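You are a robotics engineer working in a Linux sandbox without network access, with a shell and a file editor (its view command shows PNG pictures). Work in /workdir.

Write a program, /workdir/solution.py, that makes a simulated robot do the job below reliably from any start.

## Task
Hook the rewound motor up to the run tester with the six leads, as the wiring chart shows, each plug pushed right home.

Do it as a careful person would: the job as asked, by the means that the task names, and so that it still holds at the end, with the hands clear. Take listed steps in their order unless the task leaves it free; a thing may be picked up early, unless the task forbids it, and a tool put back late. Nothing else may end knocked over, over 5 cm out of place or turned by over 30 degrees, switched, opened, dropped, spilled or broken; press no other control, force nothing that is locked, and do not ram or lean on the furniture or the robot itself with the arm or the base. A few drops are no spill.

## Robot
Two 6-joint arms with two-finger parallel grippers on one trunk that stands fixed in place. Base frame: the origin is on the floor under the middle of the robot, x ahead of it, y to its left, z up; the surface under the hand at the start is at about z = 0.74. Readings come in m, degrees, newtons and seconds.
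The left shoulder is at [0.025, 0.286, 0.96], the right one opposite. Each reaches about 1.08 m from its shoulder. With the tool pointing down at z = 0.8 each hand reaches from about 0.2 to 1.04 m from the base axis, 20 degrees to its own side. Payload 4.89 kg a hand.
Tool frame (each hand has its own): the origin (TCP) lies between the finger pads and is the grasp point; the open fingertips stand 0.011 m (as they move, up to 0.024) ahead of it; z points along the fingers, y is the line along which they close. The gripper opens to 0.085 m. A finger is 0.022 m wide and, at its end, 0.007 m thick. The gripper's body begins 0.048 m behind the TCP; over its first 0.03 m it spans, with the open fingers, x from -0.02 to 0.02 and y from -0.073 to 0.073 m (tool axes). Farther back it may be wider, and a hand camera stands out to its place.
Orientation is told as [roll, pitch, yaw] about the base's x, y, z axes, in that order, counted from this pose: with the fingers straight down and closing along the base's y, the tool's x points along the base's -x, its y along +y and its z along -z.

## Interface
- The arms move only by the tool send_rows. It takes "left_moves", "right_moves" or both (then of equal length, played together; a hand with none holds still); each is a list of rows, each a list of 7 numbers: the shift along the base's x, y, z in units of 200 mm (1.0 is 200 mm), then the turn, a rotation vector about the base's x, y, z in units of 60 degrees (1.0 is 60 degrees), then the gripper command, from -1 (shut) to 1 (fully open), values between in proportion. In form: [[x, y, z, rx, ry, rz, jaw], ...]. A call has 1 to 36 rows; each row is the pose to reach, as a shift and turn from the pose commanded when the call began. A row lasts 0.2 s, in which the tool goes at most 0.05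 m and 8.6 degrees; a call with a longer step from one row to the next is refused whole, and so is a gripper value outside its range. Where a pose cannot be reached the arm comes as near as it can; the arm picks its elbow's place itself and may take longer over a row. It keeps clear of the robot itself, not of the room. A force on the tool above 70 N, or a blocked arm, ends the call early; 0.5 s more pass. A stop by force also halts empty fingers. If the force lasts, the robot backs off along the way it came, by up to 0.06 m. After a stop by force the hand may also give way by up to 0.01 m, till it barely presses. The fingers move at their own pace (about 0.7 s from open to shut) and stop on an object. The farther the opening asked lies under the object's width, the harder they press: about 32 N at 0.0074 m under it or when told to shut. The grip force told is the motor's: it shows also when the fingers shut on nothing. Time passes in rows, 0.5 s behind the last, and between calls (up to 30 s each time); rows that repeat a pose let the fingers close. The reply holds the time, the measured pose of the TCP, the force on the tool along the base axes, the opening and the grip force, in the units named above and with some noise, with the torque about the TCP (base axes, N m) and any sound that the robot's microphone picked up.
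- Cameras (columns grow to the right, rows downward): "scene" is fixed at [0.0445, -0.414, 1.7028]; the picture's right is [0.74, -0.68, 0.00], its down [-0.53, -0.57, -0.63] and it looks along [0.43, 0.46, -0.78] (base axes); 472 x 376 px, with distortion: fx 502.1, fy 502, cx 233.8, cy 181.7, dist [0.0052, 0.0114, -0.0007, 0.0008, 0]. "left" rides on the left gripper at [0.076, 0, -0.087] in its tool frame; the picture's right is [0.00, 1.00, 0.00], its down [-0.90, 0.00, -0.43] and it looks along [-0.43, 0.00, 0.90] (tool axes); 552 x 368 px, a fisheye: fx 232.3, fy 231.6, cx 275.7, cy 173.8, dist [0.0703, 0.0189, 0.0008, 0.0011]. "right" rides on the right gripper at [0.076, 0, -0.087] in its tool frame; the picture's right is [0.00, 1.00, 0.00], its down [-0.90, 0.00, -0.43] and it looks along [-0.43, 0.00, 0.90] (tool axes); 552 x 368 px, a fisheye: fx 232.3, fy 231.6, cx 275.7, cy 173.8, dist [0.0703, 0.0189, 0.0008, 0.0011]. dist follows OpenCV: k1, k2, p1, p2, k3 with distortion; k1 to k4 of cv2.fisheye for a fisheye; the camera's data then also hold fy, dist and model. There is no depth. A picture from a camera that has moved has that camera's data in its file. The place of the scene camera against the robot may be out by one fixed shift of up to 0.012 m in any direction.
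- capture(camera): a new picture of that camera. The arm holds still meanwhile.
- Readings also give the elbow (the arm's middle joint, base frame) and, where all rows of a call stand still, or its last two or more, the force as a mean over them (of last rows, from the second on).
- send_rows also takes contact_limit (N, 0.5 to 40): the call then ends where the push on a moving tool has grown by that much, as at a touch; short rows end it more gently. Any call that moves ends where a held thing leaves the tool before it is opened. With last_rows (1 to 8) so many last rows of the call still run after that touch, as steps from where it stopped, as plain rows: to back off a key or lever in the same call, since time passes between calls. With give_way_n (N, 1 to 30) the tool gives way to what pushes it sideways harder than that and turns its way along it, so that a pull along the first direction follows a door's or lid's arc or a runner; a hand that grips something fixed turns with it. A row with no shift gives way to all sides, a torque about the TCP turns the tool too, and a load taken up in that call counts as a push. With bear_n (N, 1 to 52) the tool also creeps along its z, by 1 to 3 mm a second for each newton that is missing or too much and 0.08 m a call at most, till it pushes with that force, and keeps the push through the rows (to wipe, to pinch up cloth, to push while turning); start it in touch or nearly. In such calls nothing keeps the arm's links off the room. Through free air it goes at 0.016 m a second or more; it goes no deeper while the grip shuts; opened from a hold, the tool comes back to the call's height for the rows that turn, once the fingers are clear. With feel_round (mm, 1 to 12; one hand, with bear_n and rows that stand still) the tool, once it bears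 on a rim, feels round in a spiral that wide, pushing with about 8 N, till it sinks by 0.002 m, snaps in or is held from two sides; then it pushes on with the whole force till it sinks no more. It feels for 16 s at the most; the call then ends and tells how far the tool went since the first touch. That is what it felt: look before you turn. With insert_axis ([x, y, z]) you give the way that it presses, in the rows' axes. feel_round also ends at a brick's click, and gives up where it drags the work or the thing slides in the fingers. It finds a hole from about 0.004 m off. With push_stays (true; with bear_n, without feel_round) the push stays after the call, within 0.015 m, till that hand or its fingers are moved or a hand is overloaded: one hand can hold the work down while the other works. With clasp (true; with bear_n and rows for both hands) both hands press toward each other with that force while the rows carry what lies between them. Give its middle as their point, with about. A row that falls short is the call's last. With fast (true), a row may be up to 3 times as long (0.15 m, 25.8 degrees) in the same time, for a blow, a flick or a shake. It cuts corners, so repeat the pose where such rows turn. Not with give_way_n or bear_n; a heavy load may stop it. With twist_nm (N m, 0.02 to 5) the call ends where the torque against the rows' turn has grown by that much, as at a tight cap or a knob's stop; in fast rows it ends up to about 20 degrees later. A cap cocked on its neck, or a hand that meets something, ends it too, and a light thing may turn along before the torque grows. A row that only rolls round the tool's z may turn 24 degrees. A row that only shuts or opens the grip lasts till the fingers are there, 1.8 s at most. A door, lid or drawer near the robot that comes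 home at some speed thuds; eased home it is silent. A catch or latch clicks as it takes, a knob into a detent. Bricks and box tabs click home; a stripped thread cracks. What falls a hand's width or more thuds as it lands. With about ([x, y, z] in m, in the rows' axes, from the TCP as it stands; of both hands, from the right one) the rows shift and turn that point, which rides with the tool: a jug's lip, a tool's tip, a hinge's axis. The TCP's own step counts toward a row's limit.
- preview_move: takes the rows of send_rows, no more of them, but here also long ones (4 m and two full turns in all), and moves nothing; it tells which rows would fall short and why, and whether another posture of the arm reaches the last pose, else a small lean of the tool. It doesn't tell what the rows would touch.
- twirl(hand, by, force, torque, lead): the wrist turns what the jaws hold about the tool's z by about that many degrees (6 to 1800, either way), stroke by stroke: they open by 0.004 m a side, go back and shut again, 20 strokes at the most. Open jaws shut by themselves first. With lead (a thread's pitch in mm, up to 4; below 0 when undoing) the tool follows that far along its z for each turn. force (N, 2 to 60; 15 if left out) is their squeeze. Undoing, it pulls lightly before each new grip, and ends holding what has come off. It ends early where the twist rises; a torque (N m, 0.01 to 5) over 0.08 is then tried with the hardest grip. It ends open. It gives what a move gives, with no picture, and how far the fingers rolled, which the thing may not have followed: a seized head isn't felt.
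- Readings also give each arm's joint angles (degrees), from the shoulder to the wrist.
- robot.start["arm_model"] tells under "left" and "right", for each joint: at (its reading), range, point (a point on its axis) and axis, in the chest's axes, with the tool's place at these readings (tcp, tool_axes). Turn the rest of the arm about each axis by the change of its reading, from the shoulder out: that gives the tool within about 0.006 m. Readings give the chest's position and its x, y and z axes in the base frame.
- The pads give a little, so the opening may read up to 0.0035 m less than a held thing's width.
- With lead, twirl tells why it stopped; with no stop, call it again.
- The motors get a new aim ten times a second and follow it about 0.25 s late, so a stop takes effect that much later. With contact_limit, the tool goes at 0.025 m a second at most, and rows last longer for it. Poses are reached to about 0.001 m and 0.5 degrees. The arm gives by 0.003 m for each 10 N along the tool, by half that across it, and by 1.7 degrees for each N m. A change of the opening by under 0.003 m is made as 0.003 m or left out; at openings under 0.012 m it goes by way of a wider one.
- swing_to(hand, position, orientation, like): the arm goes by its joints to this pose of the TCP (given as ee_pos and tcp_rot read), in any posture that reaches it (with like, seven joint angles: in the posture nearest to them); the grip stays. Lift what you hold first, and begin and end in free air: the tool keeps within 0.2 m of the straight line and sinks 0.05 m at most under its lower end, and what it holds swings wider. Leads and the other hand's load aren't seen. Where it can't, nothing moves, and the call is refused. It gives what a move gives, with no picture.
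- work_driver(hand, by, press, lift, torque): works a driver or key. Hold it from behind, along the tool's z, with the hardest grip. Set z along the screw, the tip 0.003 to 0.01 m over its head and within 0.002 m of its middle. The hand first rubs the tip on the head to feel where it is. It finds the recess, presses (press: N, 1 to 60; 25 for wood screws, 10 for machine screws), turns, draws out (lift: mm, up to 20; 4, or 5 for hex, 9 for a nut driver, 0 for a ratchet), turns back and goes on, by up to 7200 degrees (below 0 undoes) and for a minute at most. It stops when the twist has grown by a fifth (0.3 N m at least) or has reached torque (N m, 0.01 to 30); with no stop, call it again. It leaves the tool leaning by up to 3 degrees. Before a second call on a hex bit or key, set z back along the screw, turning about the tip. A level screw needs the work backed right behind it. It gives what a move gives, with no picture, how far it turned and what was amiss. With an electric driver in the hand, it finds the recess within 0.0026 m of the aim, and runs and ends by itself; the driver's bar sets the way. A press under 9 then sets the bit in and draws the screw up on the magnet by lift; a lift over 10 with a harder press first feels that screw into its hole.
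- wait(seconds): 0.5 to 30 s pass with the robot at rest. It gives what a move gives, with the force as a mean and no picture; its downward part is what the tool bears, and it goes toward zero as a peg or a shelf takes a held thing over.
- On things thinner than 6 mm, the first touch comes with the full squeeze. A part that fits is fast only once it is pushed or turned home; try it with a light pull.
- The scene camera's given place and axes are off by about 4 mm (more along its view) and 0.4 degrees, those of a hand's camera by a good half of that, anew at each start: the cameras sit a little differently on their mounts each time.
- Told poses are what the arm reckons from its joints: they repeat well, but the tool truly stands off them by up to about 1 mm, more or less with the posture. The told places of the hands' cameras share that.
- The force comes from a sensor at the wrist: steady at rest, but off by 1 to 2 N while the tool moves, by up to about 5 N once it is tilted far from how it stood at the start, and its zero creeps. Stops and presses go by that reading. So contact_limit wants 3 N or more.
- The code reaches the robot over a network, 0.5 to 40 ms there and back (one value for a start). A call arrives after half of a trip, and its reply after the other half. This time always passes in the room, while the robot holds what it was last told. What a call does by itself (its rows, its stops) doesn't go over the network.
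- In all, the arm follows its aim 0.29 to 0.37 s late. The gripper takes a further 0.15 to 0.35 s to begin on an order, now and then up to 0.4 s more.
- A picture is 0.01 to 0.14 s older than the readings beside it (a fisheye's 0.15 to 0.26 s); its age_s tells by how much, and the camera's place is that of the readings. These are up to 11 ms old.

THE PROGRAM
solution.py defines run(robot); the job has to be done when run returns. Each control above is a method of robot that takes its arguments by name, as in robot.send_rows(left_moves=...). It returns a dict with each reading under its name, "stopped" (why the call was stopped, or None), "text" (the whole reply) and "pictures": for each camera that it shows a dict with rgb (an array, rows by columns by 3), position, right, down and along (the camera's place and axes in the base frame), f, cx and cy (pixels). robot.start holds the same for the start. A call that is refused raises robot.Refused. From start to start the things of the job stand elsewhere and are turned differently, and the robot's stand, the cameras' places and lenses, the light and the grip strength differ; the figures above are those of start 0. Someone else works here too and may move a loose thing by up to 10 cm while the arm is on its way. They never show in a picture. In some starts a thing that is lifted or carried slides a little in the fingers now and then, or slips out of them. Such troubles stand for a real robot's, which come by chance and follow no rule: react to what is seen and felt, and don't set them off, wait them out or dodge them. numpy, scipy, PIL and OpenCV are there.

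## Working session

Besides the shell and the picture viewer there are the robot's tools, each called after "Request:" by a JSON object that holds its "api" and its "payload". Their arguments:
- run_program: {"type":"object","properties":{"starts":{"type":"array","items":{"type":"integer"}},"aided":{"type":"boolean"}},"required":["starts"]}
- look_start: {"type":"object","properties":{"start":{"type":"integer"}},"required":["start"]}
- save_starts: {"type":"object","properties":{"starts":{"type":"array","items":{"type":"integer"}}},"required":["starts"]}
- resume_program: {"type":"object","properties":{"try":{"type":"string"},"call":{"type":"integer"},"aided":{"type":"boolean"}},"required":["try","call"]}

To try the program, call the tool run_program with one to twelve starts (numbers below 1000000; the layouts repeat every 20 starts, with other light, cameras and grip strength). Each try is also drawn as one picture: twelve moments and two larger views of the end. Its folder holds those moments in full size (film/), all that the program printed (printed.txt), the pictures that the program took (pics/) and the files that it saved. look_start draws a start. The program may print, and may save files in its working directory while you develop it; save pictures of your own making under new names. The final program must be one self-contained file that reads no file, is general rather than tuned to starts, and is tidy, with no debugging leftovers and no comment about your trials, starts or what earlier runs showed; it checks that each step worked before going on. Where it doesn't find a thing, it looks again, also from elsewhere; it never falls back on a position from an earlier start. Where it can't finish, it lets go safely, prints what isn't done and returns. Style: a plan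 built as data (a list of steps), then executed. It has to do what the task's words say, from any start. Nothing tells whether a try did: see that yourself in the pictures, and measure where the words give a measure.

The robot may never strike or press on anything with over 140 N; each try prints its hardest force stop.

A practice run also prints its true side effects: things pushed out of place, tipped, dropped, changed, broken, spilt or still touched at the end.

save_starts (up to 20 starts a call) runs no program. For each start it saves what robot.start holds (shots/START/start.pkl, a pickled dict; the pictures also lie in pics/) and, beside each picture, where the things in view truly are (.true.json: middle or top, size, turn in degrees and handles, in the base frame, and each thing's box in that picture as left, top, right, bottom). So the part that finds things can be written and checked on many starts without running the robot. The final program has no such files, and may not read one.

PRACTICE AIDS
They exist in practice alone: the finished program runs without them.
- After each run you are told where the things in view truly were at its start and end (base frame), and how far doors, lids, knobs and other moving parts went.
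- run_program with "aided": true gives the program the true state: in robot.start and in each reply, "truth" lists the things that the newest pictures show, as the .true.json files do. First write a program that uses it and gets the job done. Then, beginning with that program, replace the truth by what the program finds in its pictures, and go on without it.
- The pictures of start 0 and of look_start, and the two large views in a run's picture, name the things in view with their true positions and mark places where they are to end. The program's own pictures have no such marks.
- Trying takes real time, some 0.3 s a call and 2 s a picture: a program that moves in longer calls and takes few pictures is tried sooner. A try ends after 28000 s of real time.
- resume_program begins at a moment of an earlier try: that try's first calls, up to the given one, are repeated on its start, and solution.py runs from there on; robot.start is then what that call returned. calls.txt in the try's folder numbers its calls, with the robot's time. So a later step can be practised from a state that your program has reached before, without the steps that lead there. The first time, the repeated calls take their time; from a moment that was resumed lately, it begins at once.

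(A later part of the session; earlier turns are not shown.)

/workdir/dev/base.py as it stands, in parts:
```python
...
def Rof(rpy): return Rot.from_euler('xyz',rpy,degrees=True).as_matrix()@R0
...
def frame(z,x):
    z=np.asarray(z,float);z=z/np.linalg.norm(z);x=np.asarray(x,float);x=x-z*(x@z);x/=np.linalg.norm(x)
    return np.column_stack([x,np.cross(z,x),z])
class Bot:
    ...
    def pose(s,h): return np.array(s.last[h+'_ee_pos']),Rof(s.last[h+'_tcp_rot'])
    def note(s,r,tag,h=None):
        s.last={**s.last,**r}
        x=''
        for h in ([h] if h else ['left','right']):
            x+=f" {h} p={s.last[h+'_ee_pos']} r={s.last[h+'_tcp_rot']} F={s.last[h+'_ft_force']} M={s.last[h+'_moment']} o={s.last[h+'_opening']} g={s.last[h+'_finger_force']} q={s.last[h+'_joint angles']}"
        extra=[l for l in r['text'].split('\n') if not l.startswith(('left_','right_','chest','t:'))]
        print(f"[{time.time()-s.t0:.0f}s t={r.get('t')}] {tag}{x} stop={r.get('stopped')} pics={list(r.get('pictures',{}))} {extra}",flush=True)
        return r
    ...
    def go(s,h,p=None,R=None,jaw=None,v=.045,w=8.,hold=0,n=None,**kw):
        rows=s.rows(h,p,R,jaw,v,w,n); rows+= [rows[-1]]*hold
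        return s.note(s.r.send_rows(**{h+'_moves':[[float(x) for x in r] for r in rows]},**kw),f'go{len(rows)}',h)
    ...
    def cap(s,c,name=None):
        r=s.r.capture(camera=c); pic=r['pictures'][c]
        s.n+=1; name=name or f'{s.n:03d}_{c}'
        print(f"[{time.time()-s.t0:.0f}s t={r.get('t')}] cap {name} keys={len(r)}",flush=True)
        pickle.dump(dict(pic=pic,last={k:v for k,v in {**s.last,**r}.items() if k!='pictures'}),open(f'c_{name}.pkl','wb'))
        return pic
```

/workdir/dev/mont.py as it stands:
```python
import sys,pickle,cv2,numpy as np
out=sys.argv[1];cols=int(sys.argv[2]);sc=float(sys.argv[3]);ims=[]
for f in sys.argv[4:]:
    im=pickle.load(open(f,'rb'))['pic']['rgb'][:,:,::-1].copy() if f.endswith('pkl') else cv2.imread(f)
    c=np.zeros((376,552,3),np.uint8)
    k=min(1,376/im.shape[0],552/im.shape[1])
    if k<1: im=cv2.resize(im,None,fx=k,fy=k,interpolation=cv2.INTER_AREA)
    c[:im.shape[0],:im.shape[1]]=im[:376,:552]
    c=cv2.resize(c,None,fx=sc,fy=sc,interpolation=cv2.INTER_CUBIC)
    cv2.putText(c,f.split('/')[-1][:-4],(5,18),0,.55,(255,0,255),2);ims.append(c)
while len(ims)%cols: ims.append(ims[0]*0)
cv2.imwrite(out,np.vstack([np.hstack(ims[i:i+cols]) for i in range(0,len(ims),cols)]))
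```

View /workdir/tmp/m.png

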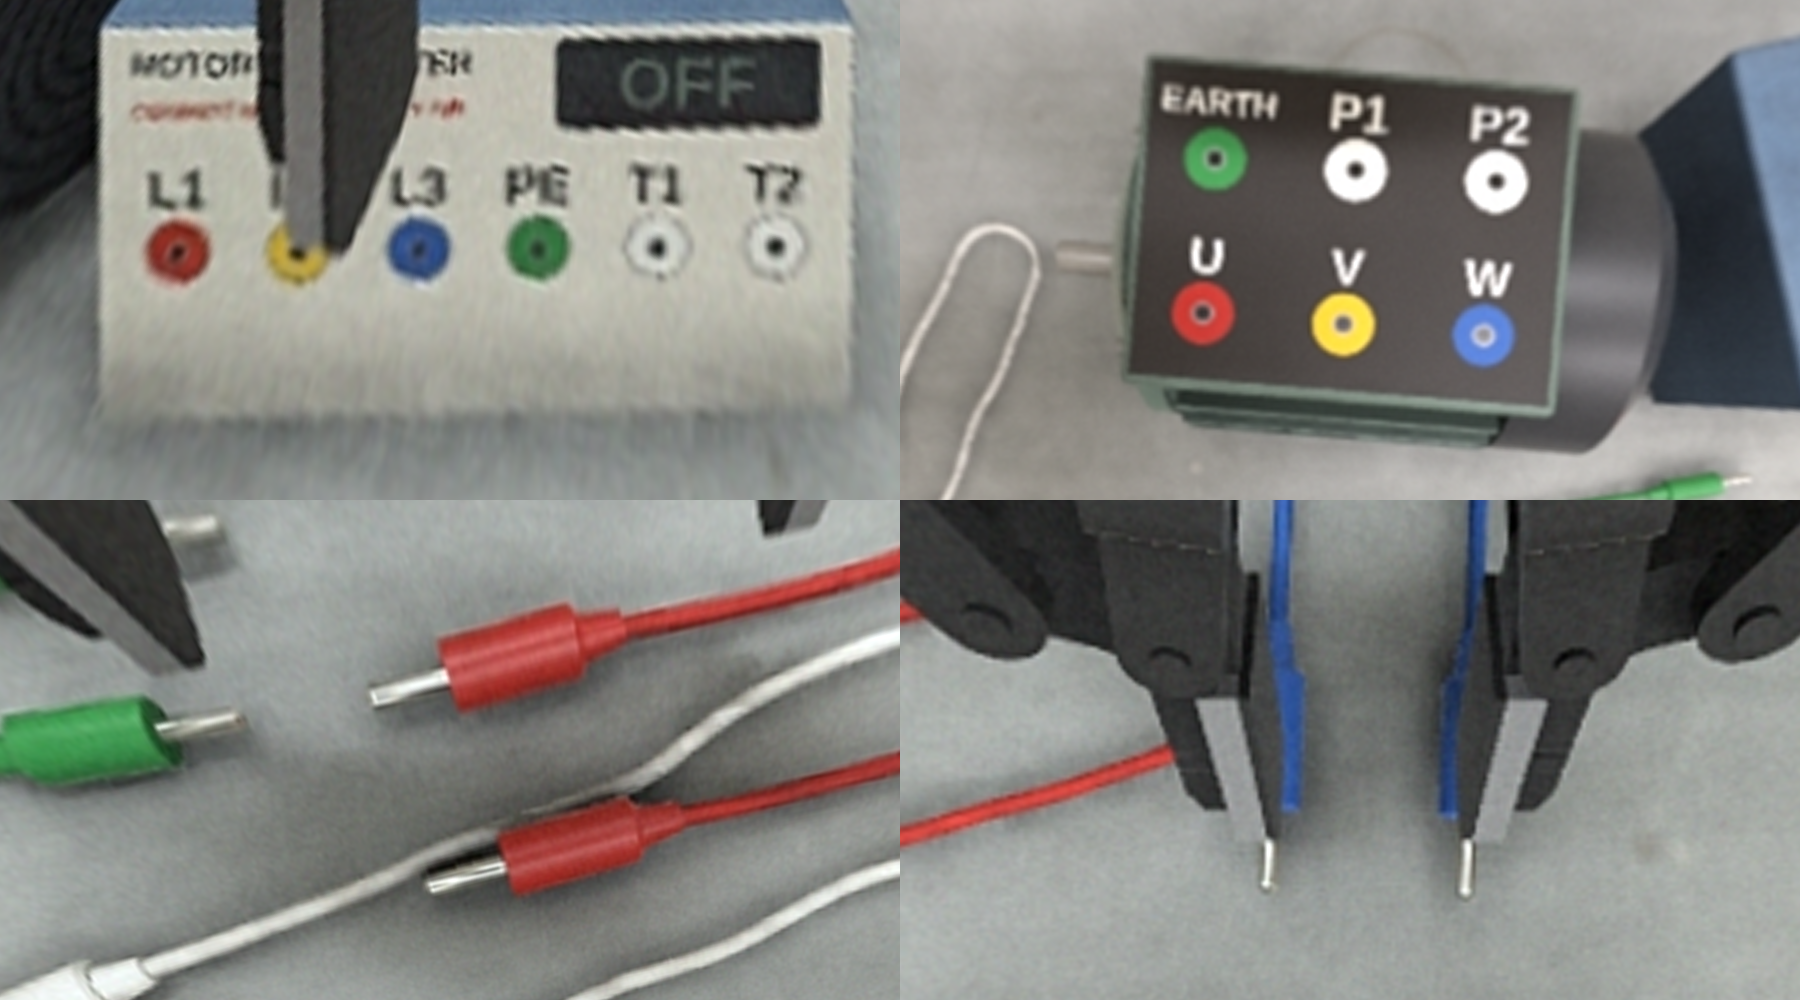

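```bash
cd /workdir; cat > dev/kin.py <<'E'
JOINTS=[0,1,3,4,5,6]
def skew(a): return np.array([[0,-a[2],a[1]],[a[2],0,-a[0]],[-a[1],a[0],0]])
class Arm:
    def __init__(s,start,h):
        m=start['arm_model'][h];c=np.array(start['chest position'])
        s.at=np.radians(m['at'])[JOINTS];s.lim=np.radians(m['range'])[JOINTS]
        s.pt=np.array(m['point'])[JOINTS]+c;s.ax=np.array(m['axis'])[JOINTS];s.ax/=np.linalg.norm(s.ax,axis=1)[:,None]
        s.p=np.array(m['tcp'])+c;s.R=Rot.from_matrix(np.array(m['tool_axes']).T).as_matrix()
        s.K=[skew(a) for a in s.ax];s.K2=[k@k for k in s.K]
    def fk(s,q):
        R=np.eye(3);t=np.zeros(3);P=np.empty((6,3));A=np.empty((6,3))
        for i,d in enumerate(q-s.at):
            P[i]=R@s.pt[i]+t;A[i]=R@s.ax[i]
            R=R@(np.eye(3)+np.sin(d)*s.K[i]+(1-np.cos(d))*s.K2[i]);t=P[i]-R@s.pt[i]
        return R@s.p+t,R@s.R,P,A
    def ik(s,p,R,q):
        q=np.array(q,float)
        for _ in range(60):
            a,B,P,A=s.fk(q)
            e=np.r_[p-a,.3*cv2.Rodrigues(R@B.T)[0].ravel()]
            if np.linalg.norm(e)<1e-4: return q
            J=np.vstack([np.cross(A,a-P).T,.3*A.T])
            d=np.linalg.solve(J.T@J+1e-4*np.eye(6),J.T@e)
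            q+=d*min(1,.4/np.abs(d).max())
        return None
    def solve(s,p,R):
        q=s.ik(p,R,s.at)
        if q is None:return None
        q[5]=(q[5]+np.pi)%(2*np.pi)-np.pi
        return q
def hold(d,a,side=None):
    d=np.asarray(d,float);up=np.array([0,0,1.]) if side is None else np.asarray(side,float)
    a=np.radians(a)
    return frame(d*np.sin(a)-up*np.cos(a),d)
def az(t): return np.array([np.cos(np.radians(t)),np.sin(np.radians(t)),0])
E
cat > tmp/a.py <<'E'
exec(open('dev/base.py').read());exec(open('dev/kin.py').read())
np.set_printoptions(precision=0,suppress=True)
st=pickle.load(open('shots/0/start.pkl','rb'))
A={h:Arm(st,h) for h in('left','right')}
def show(n,p,R):
    o=[]
    for h in A:
        q=A[h].solve(np.array(p),R)
        o.append('None' if q is None else str(np.degrees(q))+('' if (q>A[h].lim[:,0]).all() and (q<A[h].lim[:,1]).all() else ' LIM'))
    print(f'{n:22s} {o[0]:45s} {o[1]}')
for a in (35,45):
  print('tilt',a)
  for x in(.45,.65):
    for y in(0,-.2):
      for t in(-15,0,15): show(f'tester {x} {y} {t}',[x,y,.81],hold(az(t),a))
a=45
for t in range(0,360,30): show(f'motor {t}',[.58,.19,.93],hold([0,0,-1],a,-az(t)))
for p in([.43,0,.76],[.3,0,.76],[.55,-.42,.76],[.5,.48,.76]):
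  for t in range(0,360,30): show(f'{p[:2]} {t}',p,hold(az(t),a))
E
python3 tmp/a.py
```

```text
tilt 35
tester 0.45 0 -15      [  39.   31.  128.  192.  104. -160.]         [  46.   32.  120.  170.  120. -124.]
tester 0.45 0 0        [  43.   32.  124.  183.  113. -142.]         [  43.   32.  124.  183.  113. -142.]
tester 0.45 0 15       [  46.   32.  120.  170.  120. -124.]         [  39.   31.  128.  192.  104. -160.]
tester 0.45 -0.2 -15   [  54.   43.   98.  170.  111. -146.]         [  23.   25.  145.  198.  111. -147.]
tester 0.45 -0.2 0     [  56.   45.   93.  159.  119. -129.]         [  18.   26.  149.  208.  100. -165.]
tester 0.45 -0.2 15    [  58.   46.   87.  145.  123. -111.]         [ 11.  26. 151. 212.  87. 176.] LIM
tester 0.65 0 -15      [  27.   41.  105.  181.   97. -170.]         [  33.   43.   97.  166.  115. -138.]
tester 0.65 0 0        [  30.   42.  102.  175.  107. -154.]         [  30.   42.  102.  175.  107. -154.]
tester 0.65 0 15       [  33.   43.   97.  166.  115. -138.]         [  27.   41.  105.  181.   97. -170.]
tester 0.65 -0.2 -15   [  42.   54.   76.  162.  105. -158.]         [  14.   35.  118.  185.  106. -155.]
tester 0.65 -0.2 0     [  44.   56.   71.  154.  113. -142.]         [  11.   35.  121.  190.   96. -171.]
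tester 0.65 -0.2 15    [  46.   58.   64.  141.  120. -125.]         [  6.  34. 123. 192.  85. 173.]
tilt 45
tester 0.45 0 -15      [  41.   37.  130.  209.  108. -161.]         [  49.   36.  120.  180.  130. -124.]
tester 0.45 0 0        [  46.   37.  126.  198.  121. -144.]         [  46.   37.  126.  198.  121. -144.]
tester 0.45 0 15       [  49.   36.  120.  180.  129. -124.]         [  41.   37.  130.  209.  108. -161.]
tester 0.45 -0.2 -15   [  56.   47.  100.  184.  118. -148.]         [  27.   34.  146.  216.  118. -148.]
tester 0.45 -0.2 0     [  59.   48.   94.  170.  127. -131.]         [  20.   36.  150.  230.  104. -166.]
tester 0.45 -0.2 15    [  60.   49.   87.  150.  133. -110.]         [ 10.  38. 154. 237.  86. 176.] LIM
tester 0.65 0 -15      [  28.   45.  108.  197.   99. -171.]         [  35.   47.   99.  178.  123. -140.]
tester 0.65 0 0        [  32.   46.  104.  190.  112. -156.]         [  32.   46.  104.  190.  112. -156.]
tester 0.65 0 15       [  35.   47.   99.  178.  123. -140.]         [  28.   45.  108.  197.   99. -171.]
tester 0.65 -0.2 -15   [  43.   56.   79.  177.  109. -160.]         [  16.   40.  120.  201.  112. -157.]
tester 0.65 -0.2 0     [  46.   58.   73.  167.  120. -144.]         [  11.   40.  124.  208.   98. -172.]
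tester 0.65 -0.2 15    [  48.   60.   66.  151.  129. -126.]         [  6.  39. 126. 210.  83. 173.]
motor 0                [ 15.  17. 132. 193. 100.  10.]               [ 49.  42.  83. 159. 122.  39.]
motor 30               [ 24.  20. 123. 172. 125.  45.]               [ 43.  39.  93. 176.  99.   9.]
motor 60               [ 28.  23. 108. 133. 135.  87.]               [ 35.  37.  95. 175.  72. -19.]
motor 90               [ 26.  29.  90.  95. 130. 124.]               [ 29.  38.  89. 153.  52. -52.]
motor 120              [ 21.  37.  74.  73. 116. 150.]               [ 27.  44.  71. 112.  45. -94.]
motor 150              [ 15.  41.  65.  62. 101. 169.]               [  29.   58.   38.   68.   53. -130.]
motor 180              [   8.   40.   68.   62.   84. -174.]         None
motor 210              [   1.   33.   79.   72.   69. -157.]         None
motor 240              [  -5.   24.   97.   90.   55. -135.]         None
motor 270              [  -8.   15.  116.  122.   46. -102.]         None
motor 300              [ -7.  12. 130. 164.  49. -59.]               [ 51.  63.  30.  73. 131. 119.]
motor 330              [  2.  14. 136. 191.  70. -21.]               [ 52.  48.  65. 121. 134.  79.]
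[0.43, 0] 0            [  48.   45.  126.  205.  122. -142.]         [  48.   45.  126.  205.  122. -142.]
[0.43, 0] 30           [  52.   42.  115.  164.  134. -101.]         [  37.   46.  134.  225.   95. -175.] LIM
[0.43, 0] 60           [ 51.  42. 100. 122. 131. -61.]               [ 24.  45. 136. 220.  65. 153.]
[0.43, 0] 90           [ 47.  47.  85.  95. 119. -34.]               [ 16.  39. 132. 187.  47. 113.]
[0.43, 0] 120          [ 41.  50.  76.  83. 104. -14.]               [ 16.  35. 119. 141.  47.  71.]
[0.43, 0] 150          [34. 50. 76. 81. 87.  3.]                     [ 20.  39. 101. 108.  57.  40.]
[0.43, 0] 180          [27. 46. 86. 90. 72. 19.]                     [27. 46. 86. 90. 72. 19.]
[0.43, 0] 210          [ 20.  39. 101. 108.  57.  40.]               [34. 50. 76. 81. 87.  3.]
[0.43, 0] 240          [ 16.  35. 119. 141.  47.  71.]               [ 41.  50.  76.  83. 104. -14.]
[0.43, 0] 270          [ 16.  39. 132. 187.  47. 113.]               [ 47.  47.  85.  95. 119. -34.]
[0.43, 0] 300          [ 24.  45. 136. 220.  65. 153.]               [ 51.  42. 100. 122. 131. -61.]
[0.43, 0] 330          [  37.   46.  134.  225.   95. -175.] LIM     [  52.   42.  115.  164.  134. -101.]
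[0.3, 0] 0             [  62.   41.  134.  200.  129. -127.]         [  62.   41.  134.  200.  129. -127.]
[0.3, 0] 30            [ 65.  36. 122. 154. 135. -84.]               [  52.   47.  142.  232.  105. -164.]
[0.3, 0] 60            [ 62.  37. 107. 117. 127. -49.]               [ 35.  49. 148. 239.  73. 162.]
[0.3, 0] 90            [ 56.  41.  96.  97. 113. -26.]               [ 23.  40. 147. 209.  49. 121.]
[0.3, 0] 120           [48. 43. 91. 90. 98. -8.]                     [ 21.  30. 137. 158.  46.  78.]
[0.3, 0] 150           [40. 41. 95. 91. 83.  7.]                     [ 26.  31. 120. 122.  54.  46.]
[0.3, 0] 180           [ 32.  36. 105. 101.  68.  24.]               [ 32.  36. 105. 101.  68.  24.]
[0.3, 0] 210           [ 26.  31. 120. 122.  54.  46.]               [40. 41. 95. 91. 83.  7.]
[0.3, 0] 240           [ 21.  30. 137. 158.  46.  78.]               [48. 43. 91. 89. 98. -8.]
[0.3, 0] 270           [ 23.  40. 147. 209.  49. 121.]               [ 56.  41.  96.  97. 113. -26.]
[0.3, 0] 300           [ 35.  49. 148. 239.  73. 162.]               [ 62.  37. 107. 117. 127. -49.]
[0.3, 0] 330           [  52.   47.  142.  232.  105. -164.]         [ 65.  36. 122. 154. 135. -84.]
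[0.55, -0.42] 0        [  61.   85.   22.  133.  128. -129.]         [-25.  48. 147. 237.  73. 162.]
[0.55, -0.42] 30       None                                          [-36.  40. 146. 208.  50. 122.]
[0.55, -0.42] 60       None                                          [-38.  31. 135. 158.  46.  78.]
[0.55, -0.42] 90       None                                          [-34.  32. 119. 121.  54.  46.]
[0.55, -0.42] 120      None                                          [-27.  37. 104. 101.  68.  24.]
[0.55, -0.42] 150      None                                          [-20.  41.  93.  90.  83.   7.]
[0.55, -0.42] 180      None                                          [-12.  43.  90.  89.  98.  -8.]
[0.55, -0.42] 210      None                                          [ -4.  42.  95.  97. 114. -26.]
[0.55, -0.42] 240      [ 42.  80.  28. 119.  46. 106.]               [  1.  38. 106. 117. 127. -49.]
[0.55, -0.42] 270      [ 44.  73.  50. 158.  60. 144.]               [  4.  37. 121. 153. 135. -84.]
[0.55, -0.42] 300      [ 50.  72.  55. 171.  83. 173.]               [   2.   41.  133.  200.  129. -127.]
[0.55, -0.42] 330      [  56.   75.   47.  164.  108. -161.]         [  -8.   47.  142.  231.  105. -164.]
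[0.5, 0.48] 0          [-42.  52. 154. 243.  62. 148.]               None
[0.5, 0.48] 30         [ -22.   51.  150.  246.   95. -174.]         [  61.   81.   33.  154.  112. -157.]
[0.5, 0.48] 60         [  -8.   43.  142.  217.  124. -137.]         [ 55.  76.  45. 166.  87. 177.] LIM
[0.5, 0.48] 90         [ -3.  35. 132. 170. 135. -94.]               [ 50.  77.  40. 155.  63. 149.]
[0.5, 0.48] 120        [ -5.  34. 118. 128. 130. -57.]               [ 47.  89.  11. 116.  47. 113.]
[0.5, 0.48] 150        [-11.  37. 106. 105. 117. -31.]               None
[0.5, 0.48] 180        [-18.  39.  99.  95. 103. -13.]               None
[0.5, 0.48] 210        [-27.  38. 101.  94.  88.   2.]               None
[0.5, 0.48] 240        [-35.  34. 109. 101.  73.  18.]               None
[0.5, 0.48] 270        [-43.  29. 122. 117.  59.  37.]               None
[0.5, 0.48] 300        [-49.  26. 138. 146.  48.  63.]               None
[0.5, 0.48] 330        [-51.  36. 151. 197.  46. 103.]               None
```

```bash
cd /workdir; cat > dev/mv.py <<'E'
UP=np.array([0,0,1.])
class Bot2(Bot):
    def __init__(s,robot,start=None):
        super().__init__(robot); s.arm={h:Arm(robot.start if 'arm_model' in robot.start else START,h) for h in('left','right')}
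    def q(s,h): return np.radians(s.last[h+'_joint angles'])[JOINTS]
    def travel(s,h,p,R,via=(),jaw=None,v=.035,w=7.,hold=0):
        A=s.arm[h];q0=s.q(h);q1=A.solve(np.array(p),R);p0,Ra=s.pose(h)
        if jaw is not None:s.jaw[h]=jaw
        pts=np.array([p0,*via,p]);L=np.r_[0,np.cumsum(np.linalg.norm(np.diff(pts,axis=0),axis=1))]+1e-9*np.arange(len(pts))
        Rs=[A.fk(q0+(q1-q0)*k/20)[1] for k in range(21)]
        ang=max(np.degrees(np.linalg.norm(Rot.from_matrix(a@b.T).as_rotvec())) for a,b in zip(Rs,Rs[1:]))*20
        n=int(max(1,np.ceil(L[-1]/v),np.ceil(ang/w)))
        P=[(np.array([np.interp(L[-1]*k/n,L,pts[:,i]) for i in range(3)]),A.fk(q0+(q1-q0)*k/n)[1] if k<n else R) for k in range(1,n+1)]
        P+=[P[-1]]*hold
        for i in range(0,len(P),20):
            p0,Ra=s.pose(h)
            rows=[[float(x) for x in [*((a-p0)/.2),*(Rot.from_matrix(B@Ra.T).as_rotvec(degrees=True)/60),s.jaw[h]]] for a,B in P[i:i+20]]
            r=s.note(s.r.send_rows(**{h+'_moves':rows}),f'travel{len(rows)}',h)
        return r
def tipoff(a,back=.020):
    a=np.radians(a);d=np.array([np.cos(a),0,np.sin(a)]);n=np.array([-np.sin(a),0,np.cos(a)])
    return np.array([-.011,0,.0235])-.005*n+(back+.016)*d
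E
cat > dev/e2.py <<'E'
def pick(b,h,c,t,a):
    d=az(t);R=hold(d,a);tip=np.array(c)+.027*d;p=tip-R@tipoff(a)
    b.travel(h,p+.05*UP,R,jaw=-.45,hold=2);b.cap(h)
    b.go(h,p+.008*UP,R)
    b.go(h,p-.006*UP,R,v=.002,contact_limit=4)
    print('touch dz',b.pose(h)[0]-p)
    b.go(h,b.pose(h)[0]+.001*UP,R);b.cap(h)
    b.go(h,jaw=-1,hold=3);b.cap(h)
    b.go(h,p+.08*UP,R,hold=2);b.cap(h);b.cap('scene')
def push(b,h,S,d,R,a):
    p=S-R@tipoff(a)
    b.go(h,p-.005*d,R,hold=2);b.cap(h);b.cap('right' if h=='left' else 'left')
    for k in range(-2,24,2):
        b.go(h,p+k*.001*d,R,hold=2);print('depth',k,(b.pose(h)[0]-p)@d)
        if np.linalg.norm(b.last[h+'_ft_force'])>15:break
    b.cap(h);b.cap('right' if h=='left' else 'left')
def run(robot):
    b=Bot2(robot)
    h='left';a=40
    b.travel('right',[.40,-.42,1.0],Rof([0,0,0]))
    b.travel(h,[.40,.0,1.0],Rof([0,0,-60]))
    pick(b,h,[.431,-.077,.746],105,a)
    d=az(13);R=hold(d,a);S=np.array([.499,.0011,.79]);p=S-R@tipoff(a)
    b.travel(h,p-.03*d,R,hold=2);b.cap(h);b.cap('scene')
    b.travel('right',[.47,-.13,.81],hold(az(93),45,UP)@np.eye(3),hold=2,via=[[.42,-.25,.95]])
    push(b,h,S,d,R,a)
    b.cap('scene')
E
cat dev/base.py dev/kin.py dev/mv.py dev/e2.py > solution.py
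```

```text
(no output)
```

Request:
{"api": "run_program", "payload": {"starts": [0]}}

```text
start 0: the program ran to its end; ended at 32 s after 29 calls; force stops 0; side effects: test lead1 b is still touched; run tester is still touched; picture: runs/003_start0/film.png
truly, at the start (base frame, m): red lead middle [0.454, -0.227, 0.743]; red plug middle [0.393, -0.089, 0.746], turned 16.0 degrees; red plug middle [0.431, -0.077, 0.746], turned -165.0 degrees; yellow lead middle [0.382, 0.259, 0.743]; yellow plug middle [0.337, 0.118, 0.746], turned 34.0 degrees; yellow plug middle [0.316, 0.122, 0.746], turned 164.0 degrees; blue lead middle [0.61, -0.378, 0.742]; blue plug middle [0.46, -0.392, 0.746], turned -93.0 degrees; blue plug middle [0.461, -0.352, 0.746], turned 89.0 degrees; green lead middle [0.406, 0.149, 0.743]; green plug middle [0.455, 0.005, 0.746], turned 10.0 degrees; green plug middle [0.416, 0.001, 0.746], turned 9.0 degrees; white lead middle [0.399, -0.128, 0.742]; white plug middle [0.322, 0.002, 0.746], turned -157.0 degrees; white plug middle [0.358, 0.018, 0.746], turned 25.0 degrees; white lead middle [0.478, 0.408, 0.742]
truly, at the end (base frame, m): red lead middle [0.451, -0.146, 0.752]; red plug middle [0.386, -0.078, 0.746], turned 0.0 degrees; red plug middle [0.477, -0.004, 0.789], turned 131.0 degrees; yellow lead middle [0.382, 0.259, 0.743]; yellow plug middle [0.337, 0.118, 0.746], turned 34.0 degrees; blue lead middle [0.61, -0.378, 0.742]; blue plug middle [0.461, -0.352, 0.746], turned 89.0 degrees; green lead middle [0.406, 0.149, 0.743]; green plug middle [0.455, 0.005, 0.746], turned 10.0 degrees; green plug middle [0.416, 0.001, 0.746], turned 9.0 degrees; white lead middle [0.398, -0.128, 0.742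]; white plug middle [0.322, 0.002, 0.746], turned -157.0 degrees; white plug middle [0.358, 0.018, 0.746], turned 23.0 degrees; white lead middle [0.478, 0.408, 0.742]; white plug middle [0.332, 0.444, 0.746], turned -112.0 degrees; white plug middle [0.347, 0.481, 0.746], turned 69.0 degrees
None] cap 007_scene keys=4
[45s t=23.0] travel18 right p=[0.4667, -0.1315, 0.8128] r=[2.6, 45.2, -86.6] F=[-12.8, -5.4, 5.7] M=[0.17, -0.99, -0.53] o=0.0844 g=0.1 q=[-2.5, 22.3, 0.0, 136.8, 156.8, 44.8, 84.3] stop=None pics=[] ["right joints allow a turn about the tool's z of: [90.0, -250.0]"]
[50s t=24.3] go3 left p=[0.4523, -0.0102, 0.8096] r=[-0.1, 39.9, -166.9] F=[-2.7, 0.0, -1.4] M=[-0.07, -0.45, -0.01] o=0.012 g=32.2 q=[47.8, 34.7, 0.0, 119.2, 175.9, 124.1, -125.9] stop=None pics=[] ["left joints allow a turn about the tool's z of: [40.0, -300.0]"]
[51s t=None] cap 008_left keys=4
[52s t=None] cap 009_right keys=4
[56s t=25.7] go3 left p=[0.4556, -0.009, 0.8101] r=[0.0, 40.3, -167.2] F=[-2.5, -0.1, -1.7] M=[-0.05, -0.45, 0.01] o=0.012 g=31.8 q=[47.5, 34.9, 0.0, 119.3, 177.0, 124.2, -126.8] stop=None pics=[] ["left joints allow a turn about the tool's z of: [40.0, -300.0]"]
depth -2 -0.0018806465072273083
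[59s t=27.0] go3 left p=[0.4575, -0.0082, 0.8103] r=[0.0, 40.3, -167.2] F=[-2.7, -0.1, -1.5] M=[-0.06, -0.46, 0.01] o=0.012 g=31.8 q=[47.3, 34.9, 0.0, 119.2, 177.1, 124.1, -127.0] stop=None pics=[] ["left joints allow a turn about the tool's z of: [40.0, -300.0]"]
depth 0 0.00015061745933974286
[63s t=28.3] go3 left p=[0.4594, -0.0083, 0.8102] r=[-0.1, 39.6, -166.8] F=[-2.6, 0.3, -1.4] M=[-0.11, -0.44, -0.03] o=0.012 g=31.6 q=[47.0, 34.7, 0.0, 118.8, 175.7, 123.6, -126.5] stop=None pics=[] ["left joints allow a turn about the tool's z of: [40.0, -300.0]"]
depth 2 0.001979425476997262
[66s t=29.6] go3 left p=[0.4609, -0.0075, 0.8102] r=[0.4, 39.9, -166.9] F=[-2.6, 0.3, -1.6] M=[-0.11, -0.47, -0.02] o=0.012 g=31.8 q=[46.7, 34.9, 0.0, 119.1, 177.2, 123.4, -127.4] stop=None pics=[] ["left joints allow a turn about the tool's z of: [40.0, -300.0]"]
depth 4 0.0036209414176502077
[70s t=30.9] go3 left p=[0.4617, -0.0077, 0.8097] r=[0.0, 40.2, -167.2] F=[-7.3, 0.2, -1.2] M=[-0.09, -0.37, 0.02] o=0.012 g=31.9 q=[46.8, 35.1, 0.0, 118.9, 177.0, 123.8, -127.4] stop=None pics=[] ["left joints allow a turn about the tool's z of: [40.0, -300.0]"]
depth 6 0.004355447258609645
[74s t=32.3] go3 left p=[0.462, -0.0078, 0.8102] r=[-0.1, 39.5, -166.9] F=[-16.7, -3.0, -0.9] M=[-0.19, -0.19, -0.07] o=0.012 g=31.8 q=[46.6, 34.8, 0.0, 118.7, 175.9, 123.4, -127.1] stop=None pics=[] ["left joints allow a turn about the tool's z of: [40.0, -300.0]"]
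depth 8 0.004625263172610852
[75s t=None] cap 010_left keys=4
[75s t=None] cap 011_right keys=4
[76s t=None] cap 012_scene keys=4
```

```bash
cd /workdir; R=runs/003_start0; cut -c1-215 $R/printed.txt | head -22;  python3 dev/mont.py tmp/m.png 3 1.2 $R/c_0*.pkl
```

```text
[2s t=1.9] travel6 right p=[0.3998, -0.4196, 1.0001] r=[0.1, -0.1, 0.1] F=[0.2, 0.3, -0.2] M=[-0.05, 0.05, 0.0] o=0.0852 g=0.1 q=[-23.2, -22.8, 0.0, 129.0, 106.3, 89.9, -23.3] stop=None pics=[] ["right joints allow 
[4s t=4.5] travel9 left p=[0.4, -0.0001, 1.0] r=[0.1, 0.1, -60.1] F=[0.3, 0.6, -0.2] M=[-0.08, 0.05, 0.01] o=0.0852 g=0.0 q=[36.7, 7.7, 0.0, 103.1, 110.8, 90.1, -23.4] stop=None pics=[] ["left joints allow a turn ab
[6s t=7.0] travel9 left p=[0.4351, -0.0919, 0.8159] r=[-0.1, 39.8, -74.8] F=[-0.1, -0.2, -0.5] M=[0.04, -0.01, 0.03] o=0.0232 g=0.1 q=[47.9, 51.6, 0.0, 62.9, 77.8, 106.7, -21.2] stop=None pics=[] ["left joints allow
[7s t=None] cap 001_left keys=4
[8s t=7.9] go1 left p=[0.4351, -0.092, 0.774] r=[-0.2, 39.9, -75.3] F=[0.1, -0.4, -0.9] M=[0.08, 0.02, 0.04] o=0.0232 g=0.1 q=[48.0, 54.4, 0.0, 64.2, 82.0, 106.9, -21.5] stop=None pics=[] ["left joints allow a turn 
[9s t=10.0] go7 left p=[0.435, -0.0921, 0.7653] r=[0.3, 40.1, -75.0] F=[-0.4, -0.2, 0.1] M=[0.05, -0.03, -0.01] o=0.0232 g=0.1 q=[48.1, 55.1, 0.0, 64.3, 82.6, 107.2, -21.2] stop=stopped in row 7 (left hand): the for
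touch dz [-5.80289725e-05  4.47703038e-05 -7.72708120e-04]
[10s t=10.9] go1 left p=[0.4353, -0.092, 0.7664] r=[0.4, 40.1, -74.4] F=[-0.4, -0.4, -0.8] M=[0.1, -0.03, -0.02] o=0.0232 g=0.1 q=[48.0, 55.1, 0.0, 64.2, 82.4, 107.0, -20.8] stop=None pics=[] ["left joints allow a t
[11s t=None] cap 002_left keys=4
[13s t=12.8] go4 left p=[0.4353, -0.0919, 0.7665] r=[-0.2, 39.8, -74.8] F=[-0.4, -0.4, -0.7] M=[0.09, -0.05, -0.03] o=0.012 g=32.0 q=[47.9, 55.0, 0.0, 64.3, 82.6, 106.7, -21.2] stop=None pics=[] ["left joints allow 
[14s t=None] cap 003_left keys=4
[18s t=14.4] go4 left p=[0.435, -0.0928, 0.846] r=[0.3, 40.2, -75.0] F=[-0.2, -0.6, -1.4] M=[0.15, 0.0, -0.02] o=0.012 g=31.7 q=[48.2, 50.0, 0.0, 61.3, 74.4, 107.2, -21.1] stop=None pics=[] ["left joints allow a tur
[19s t=None] cap 004_left keys=4
[20s t=None] cap 005_scene keys=4
[37s t=18.6] travel17 left p=[0.4279, -0.0146, 0.8105] r=[-0.1, 39.9, -166.9] F=[-2.1, 0.1, -1.5] M=[-0.08, -0.41, 0.0] o=0.012 g=31.8 q=[50.2, 33.6, 0.0, 120.5, 174.6, 125.0, -123.2] stop=None pics=[] ["left joints
[37s t=None] cap 006_left keys=4
[38s t=None] cap 007_scene keys=4
[45s t=23.0] travel18 right p=[0.4667, -0.1315, 0.8128] r=[2.6, 45.2, -86.6] F=[-12.8, -5.4, 5.7] M=[0.17, -0.99, -0.53] o=0.0844 g=0.1 q=[-2.5, 22.3, 0.0, 136.8, 156.8, 44.8, 84.3] stop=None pics=[] ["right joints 
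[50s t=24.3] go3 left p=[0.4523, -0.0102, 0.8096] r=[-0.1, 39.9, -166.9] F=[-2.7, 0.0, -1.4] M=[-0.07, -0.45, -0.01] o=0.012 g=32.2 q=[47.8, 34.7, 0.0, 119.2, 175.9, 124.1, -125.9] stop=None pics=[] ["left joints al
[51s t=None] cap 008_left keys=4
[52s t=None] cap 009_right keys=4
[56s t=25.7] go3 left p=[0.4556, -0.009, 0.8101] r=[0.0, 40.3, -167.2] F=[-2.5, -0.1, -1.7] M=[-0.05, -0.45, 0.01] o=0.012 g=31.8 q=[47.5, 34.9, 0.0, 119.3, 177.0, 124.2, -126.8] stop=None pics=[] ["left joints allo
```

View /workdir/tmp/m.png

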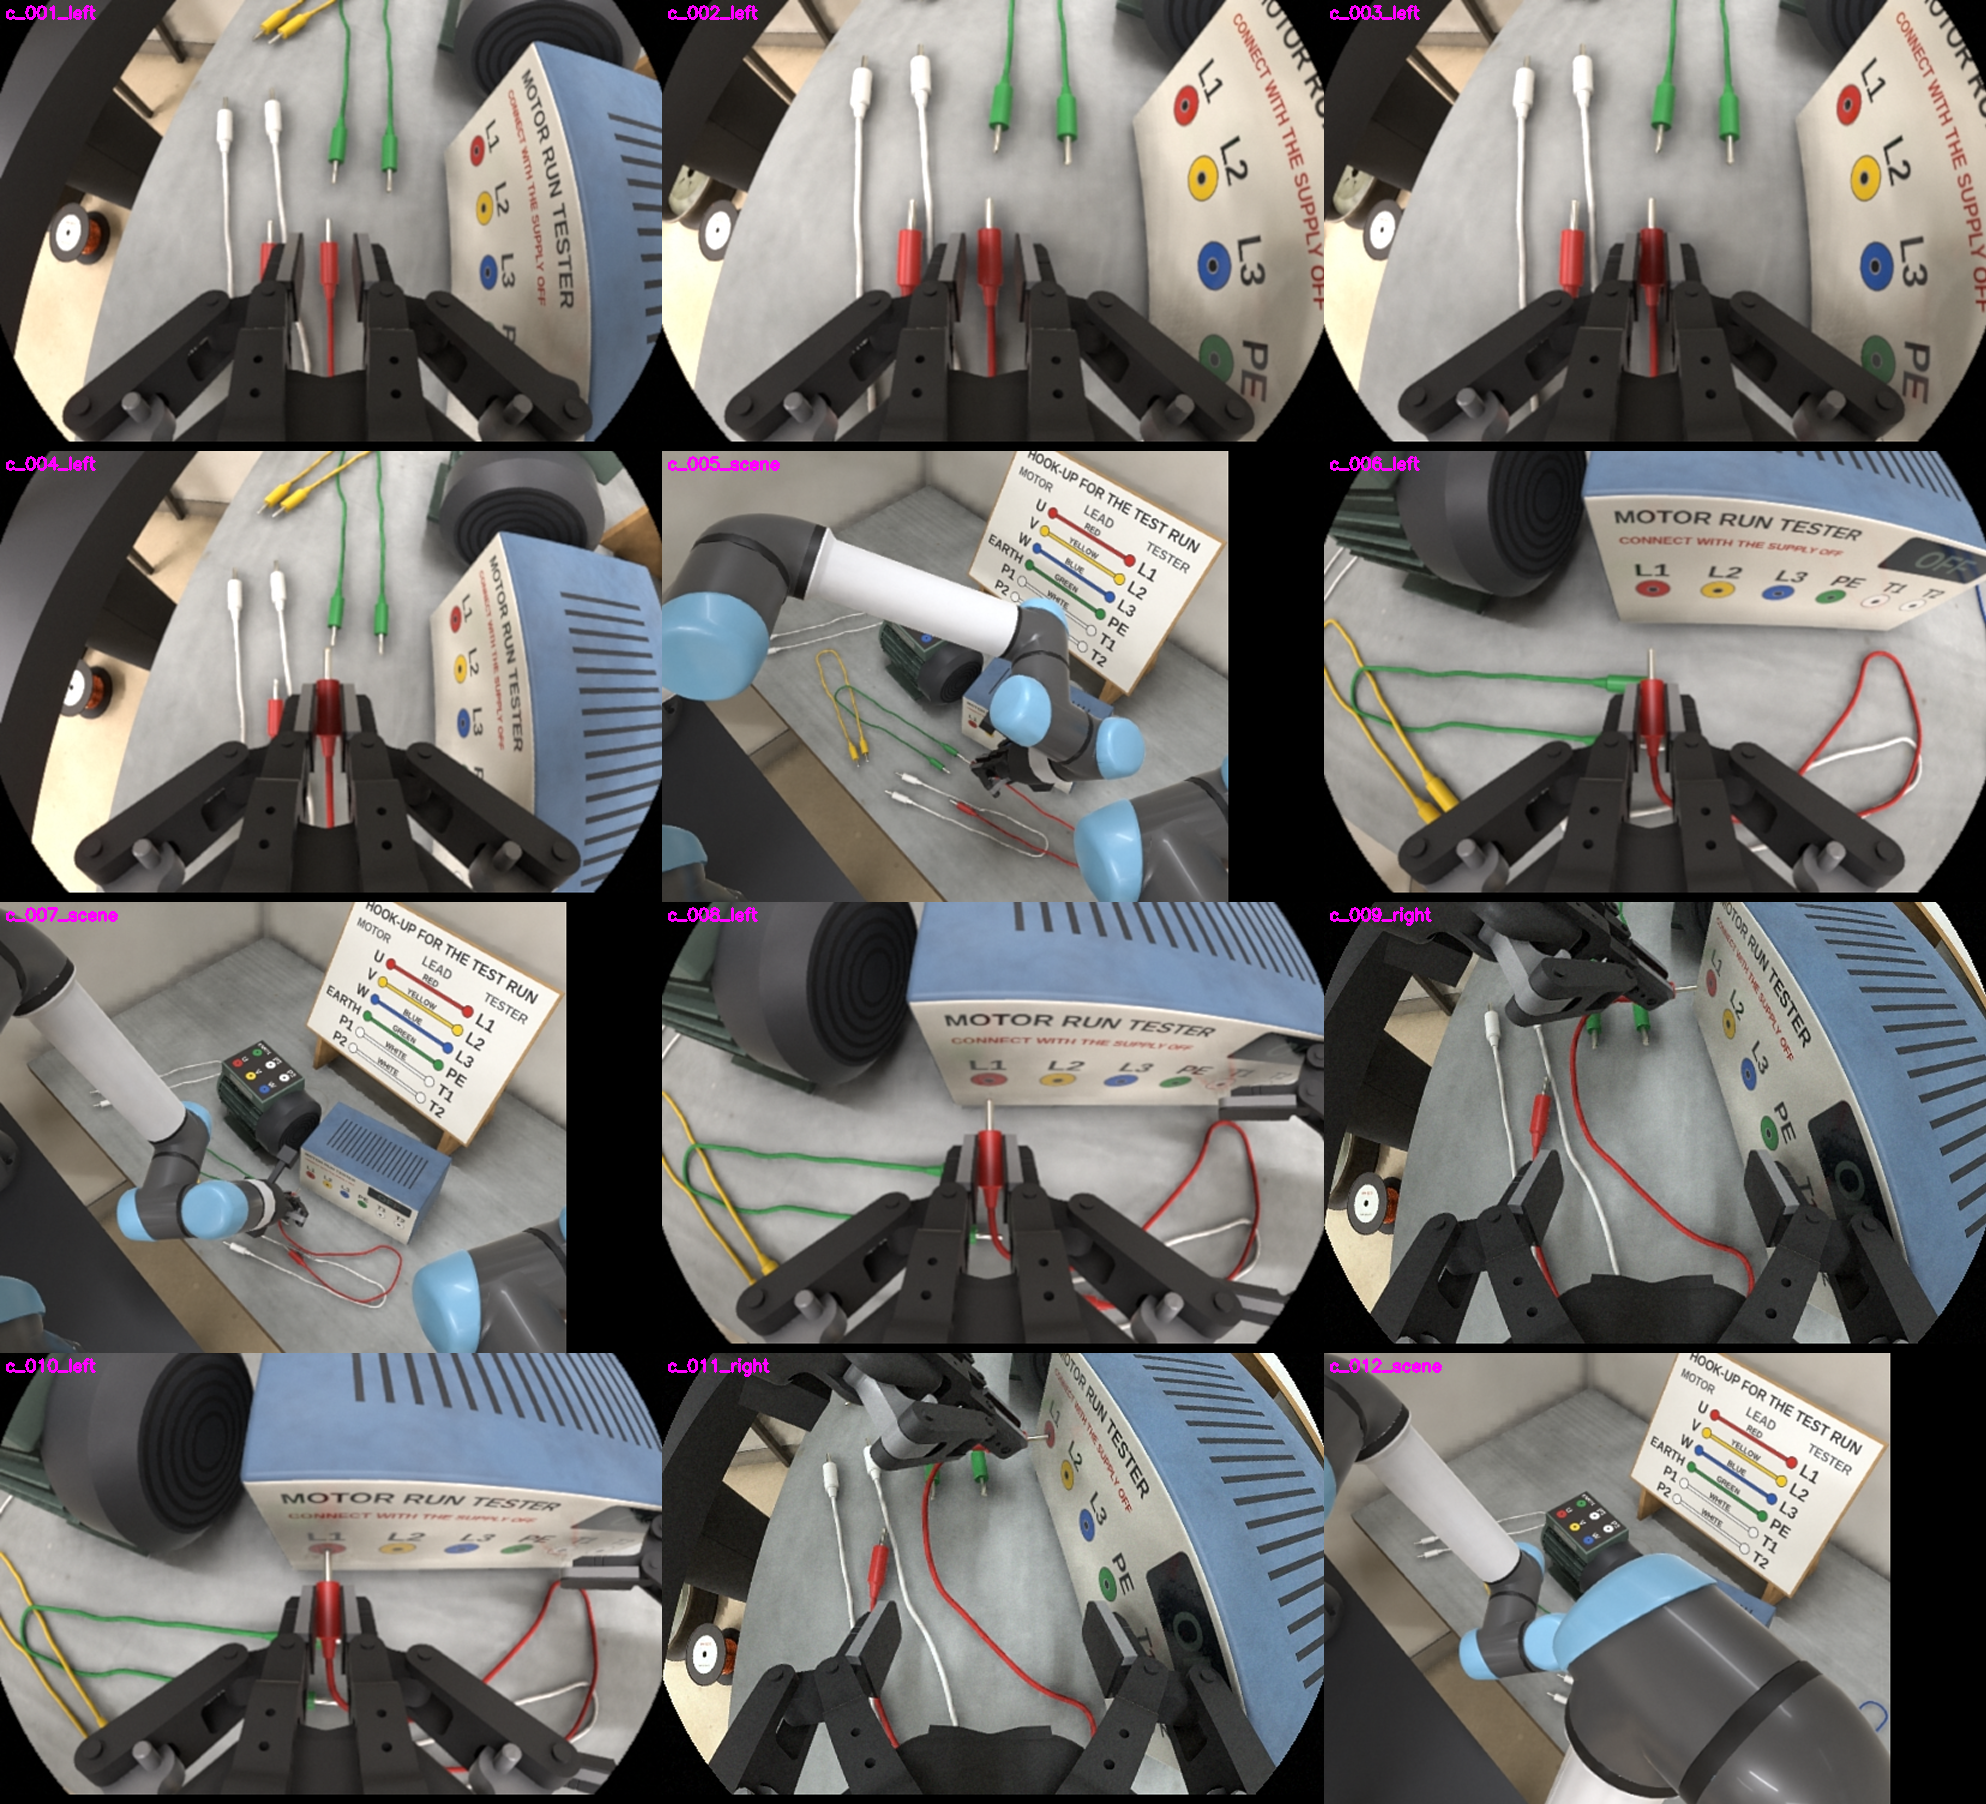

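```bash
cd /workdir; cat runs/003_start0/calls.txt | tail -8; cat > dev/crop.py <<'E'
import sys,pickle,cv2,numpy as np
ims=[]
sc=int(sys.argv[2]);w=int(sys.argv[3])
for a in sys.argv[4:]:
    f,x,y=a.split(',');x=int(x);y=int(y)
    im=pickle.load(open(f,'rb'))['pic']['rgb'][:,:,::-1].copy() if f.endswith('pkl') else cv2.imread(f)
    c=cv2.getRectSubPix(im,(w,w),(x-.5,y-.5));ims.append(cv2.resize(c,None,fx=sc,fy=sc,interpolation=cv2.INTER_CUBIC))
cols=min(len(ims),1900//(w*sc))
while len(ims)%cols: ims.append(ims[0]*0)
cv2.imwrite(sys.argv[1],np.vstack([np.hstack(ims[i:i+cols]) for i in range(0,len(ims),cols)]))
E
R=runs/003_start0; python3 dev/crop.py tmp/m.png 5 120 $R/c_006_left.pkl,275,170 $R/c_010_left.pkl,275,190 $R/c_011_right.pkl,310,70
```

```text
22 27.0 s send_rows
23 28.3 s send_rows
24 29.6 s send_rows
25 30.9 s send_rows
26 32.3 s send_rows
27 32.3 s capture
28 32.3 s capture
29 32.4 s capture
```

View /workdir/tmp/m.png

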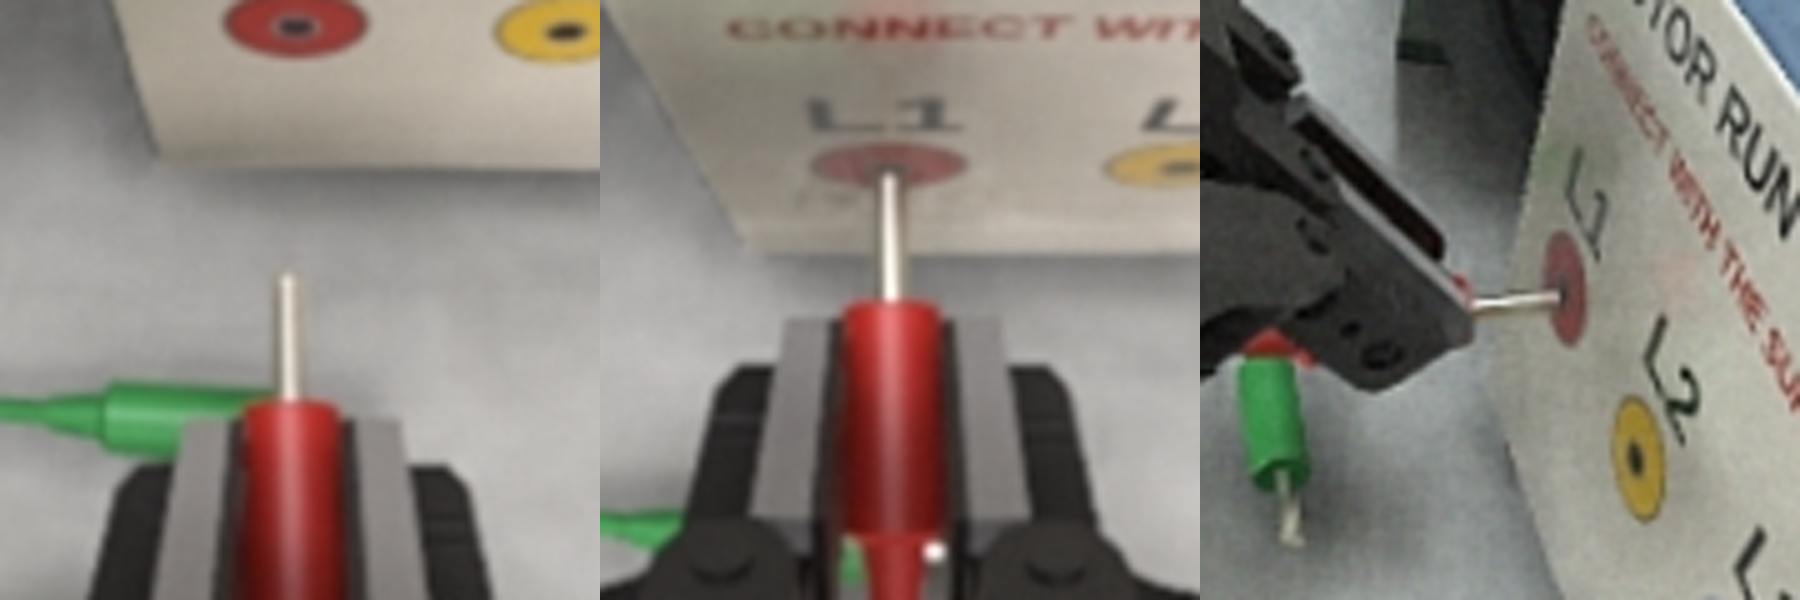

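```bash
cd /workdir; python3 -c "
import pickle
d=pickle.load(open('shots/0/start.pkl','rb'))
open('dev/st.py','w').write('START='+repr({k:d[k] for k in('arm_model','chest position')})+'\n')"
sed -i "s/if not l.startswith(('left_','right_','chest','t:'))/if not l.startswith(('left_','right_','chest','t:','left joints','right joints'))/; s/ q={s.last\[h+'_joint angles'\]}//; s/ pics={list(r.get('pictures',{}))}//" dev/base.py
cat > dev/e3.py <<'E'
def run(robot):
    b=Bot2(robot);print(robot.start.keys())
    h='left';a=40;b.jaw['left']=-1
    b.go('right',[.44,-.14,.82],hold(az(93),45))
    d=az(13);R=hold(d,a);S=np.array([.499,.0011,.79]);p=S-R@tipoff(a)+.004*d
    s=np.cross(UP,d)
    b.go(h,p-.004*d,R)
    for dz in (.002,.001,0,-.001,-.002):
        b.go(h,p-.003*d+dz*UP,R)
        b.go(h,p+.007*d+dz*UP,R,v=.001,contact_limit=8)
        e=b.pose(h)[0]-p;print('RES',dz,e@d,e@s,e[2])
        if e@d>.003:break
        b.go(h,p-.003*d+dz*UP,R)
    else:
        b.go(h,p-.002*d,R)
        b.go(h,None,R,bear_n=20,feel_round=3,insert_axis=[float(x) for x in d],hold=1)
        e=b.pose(h)[0]-p;print('RES feel',e@d,e@s,e[2])
    b.cap(h);b.cap('right')
    e=b.pose(h)[0]-p;p=p+e-(e@d)*d
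    for k in range(int(e@d*1000)+2,26,2):
        b.go(h,p+k*.001*d,R,hold=1);print('depth',k,(b.pose(h)[0]-p)@d)
        if np.linalg.norm(b.last[h+'_ft_force'])>30:break
    b.cap(h);b.cap('right')
E
cat dev/base.py dev/st.py dev/kin.py dev/mv.py dev/e3.py > solution.py
```

```text
(no output)
```

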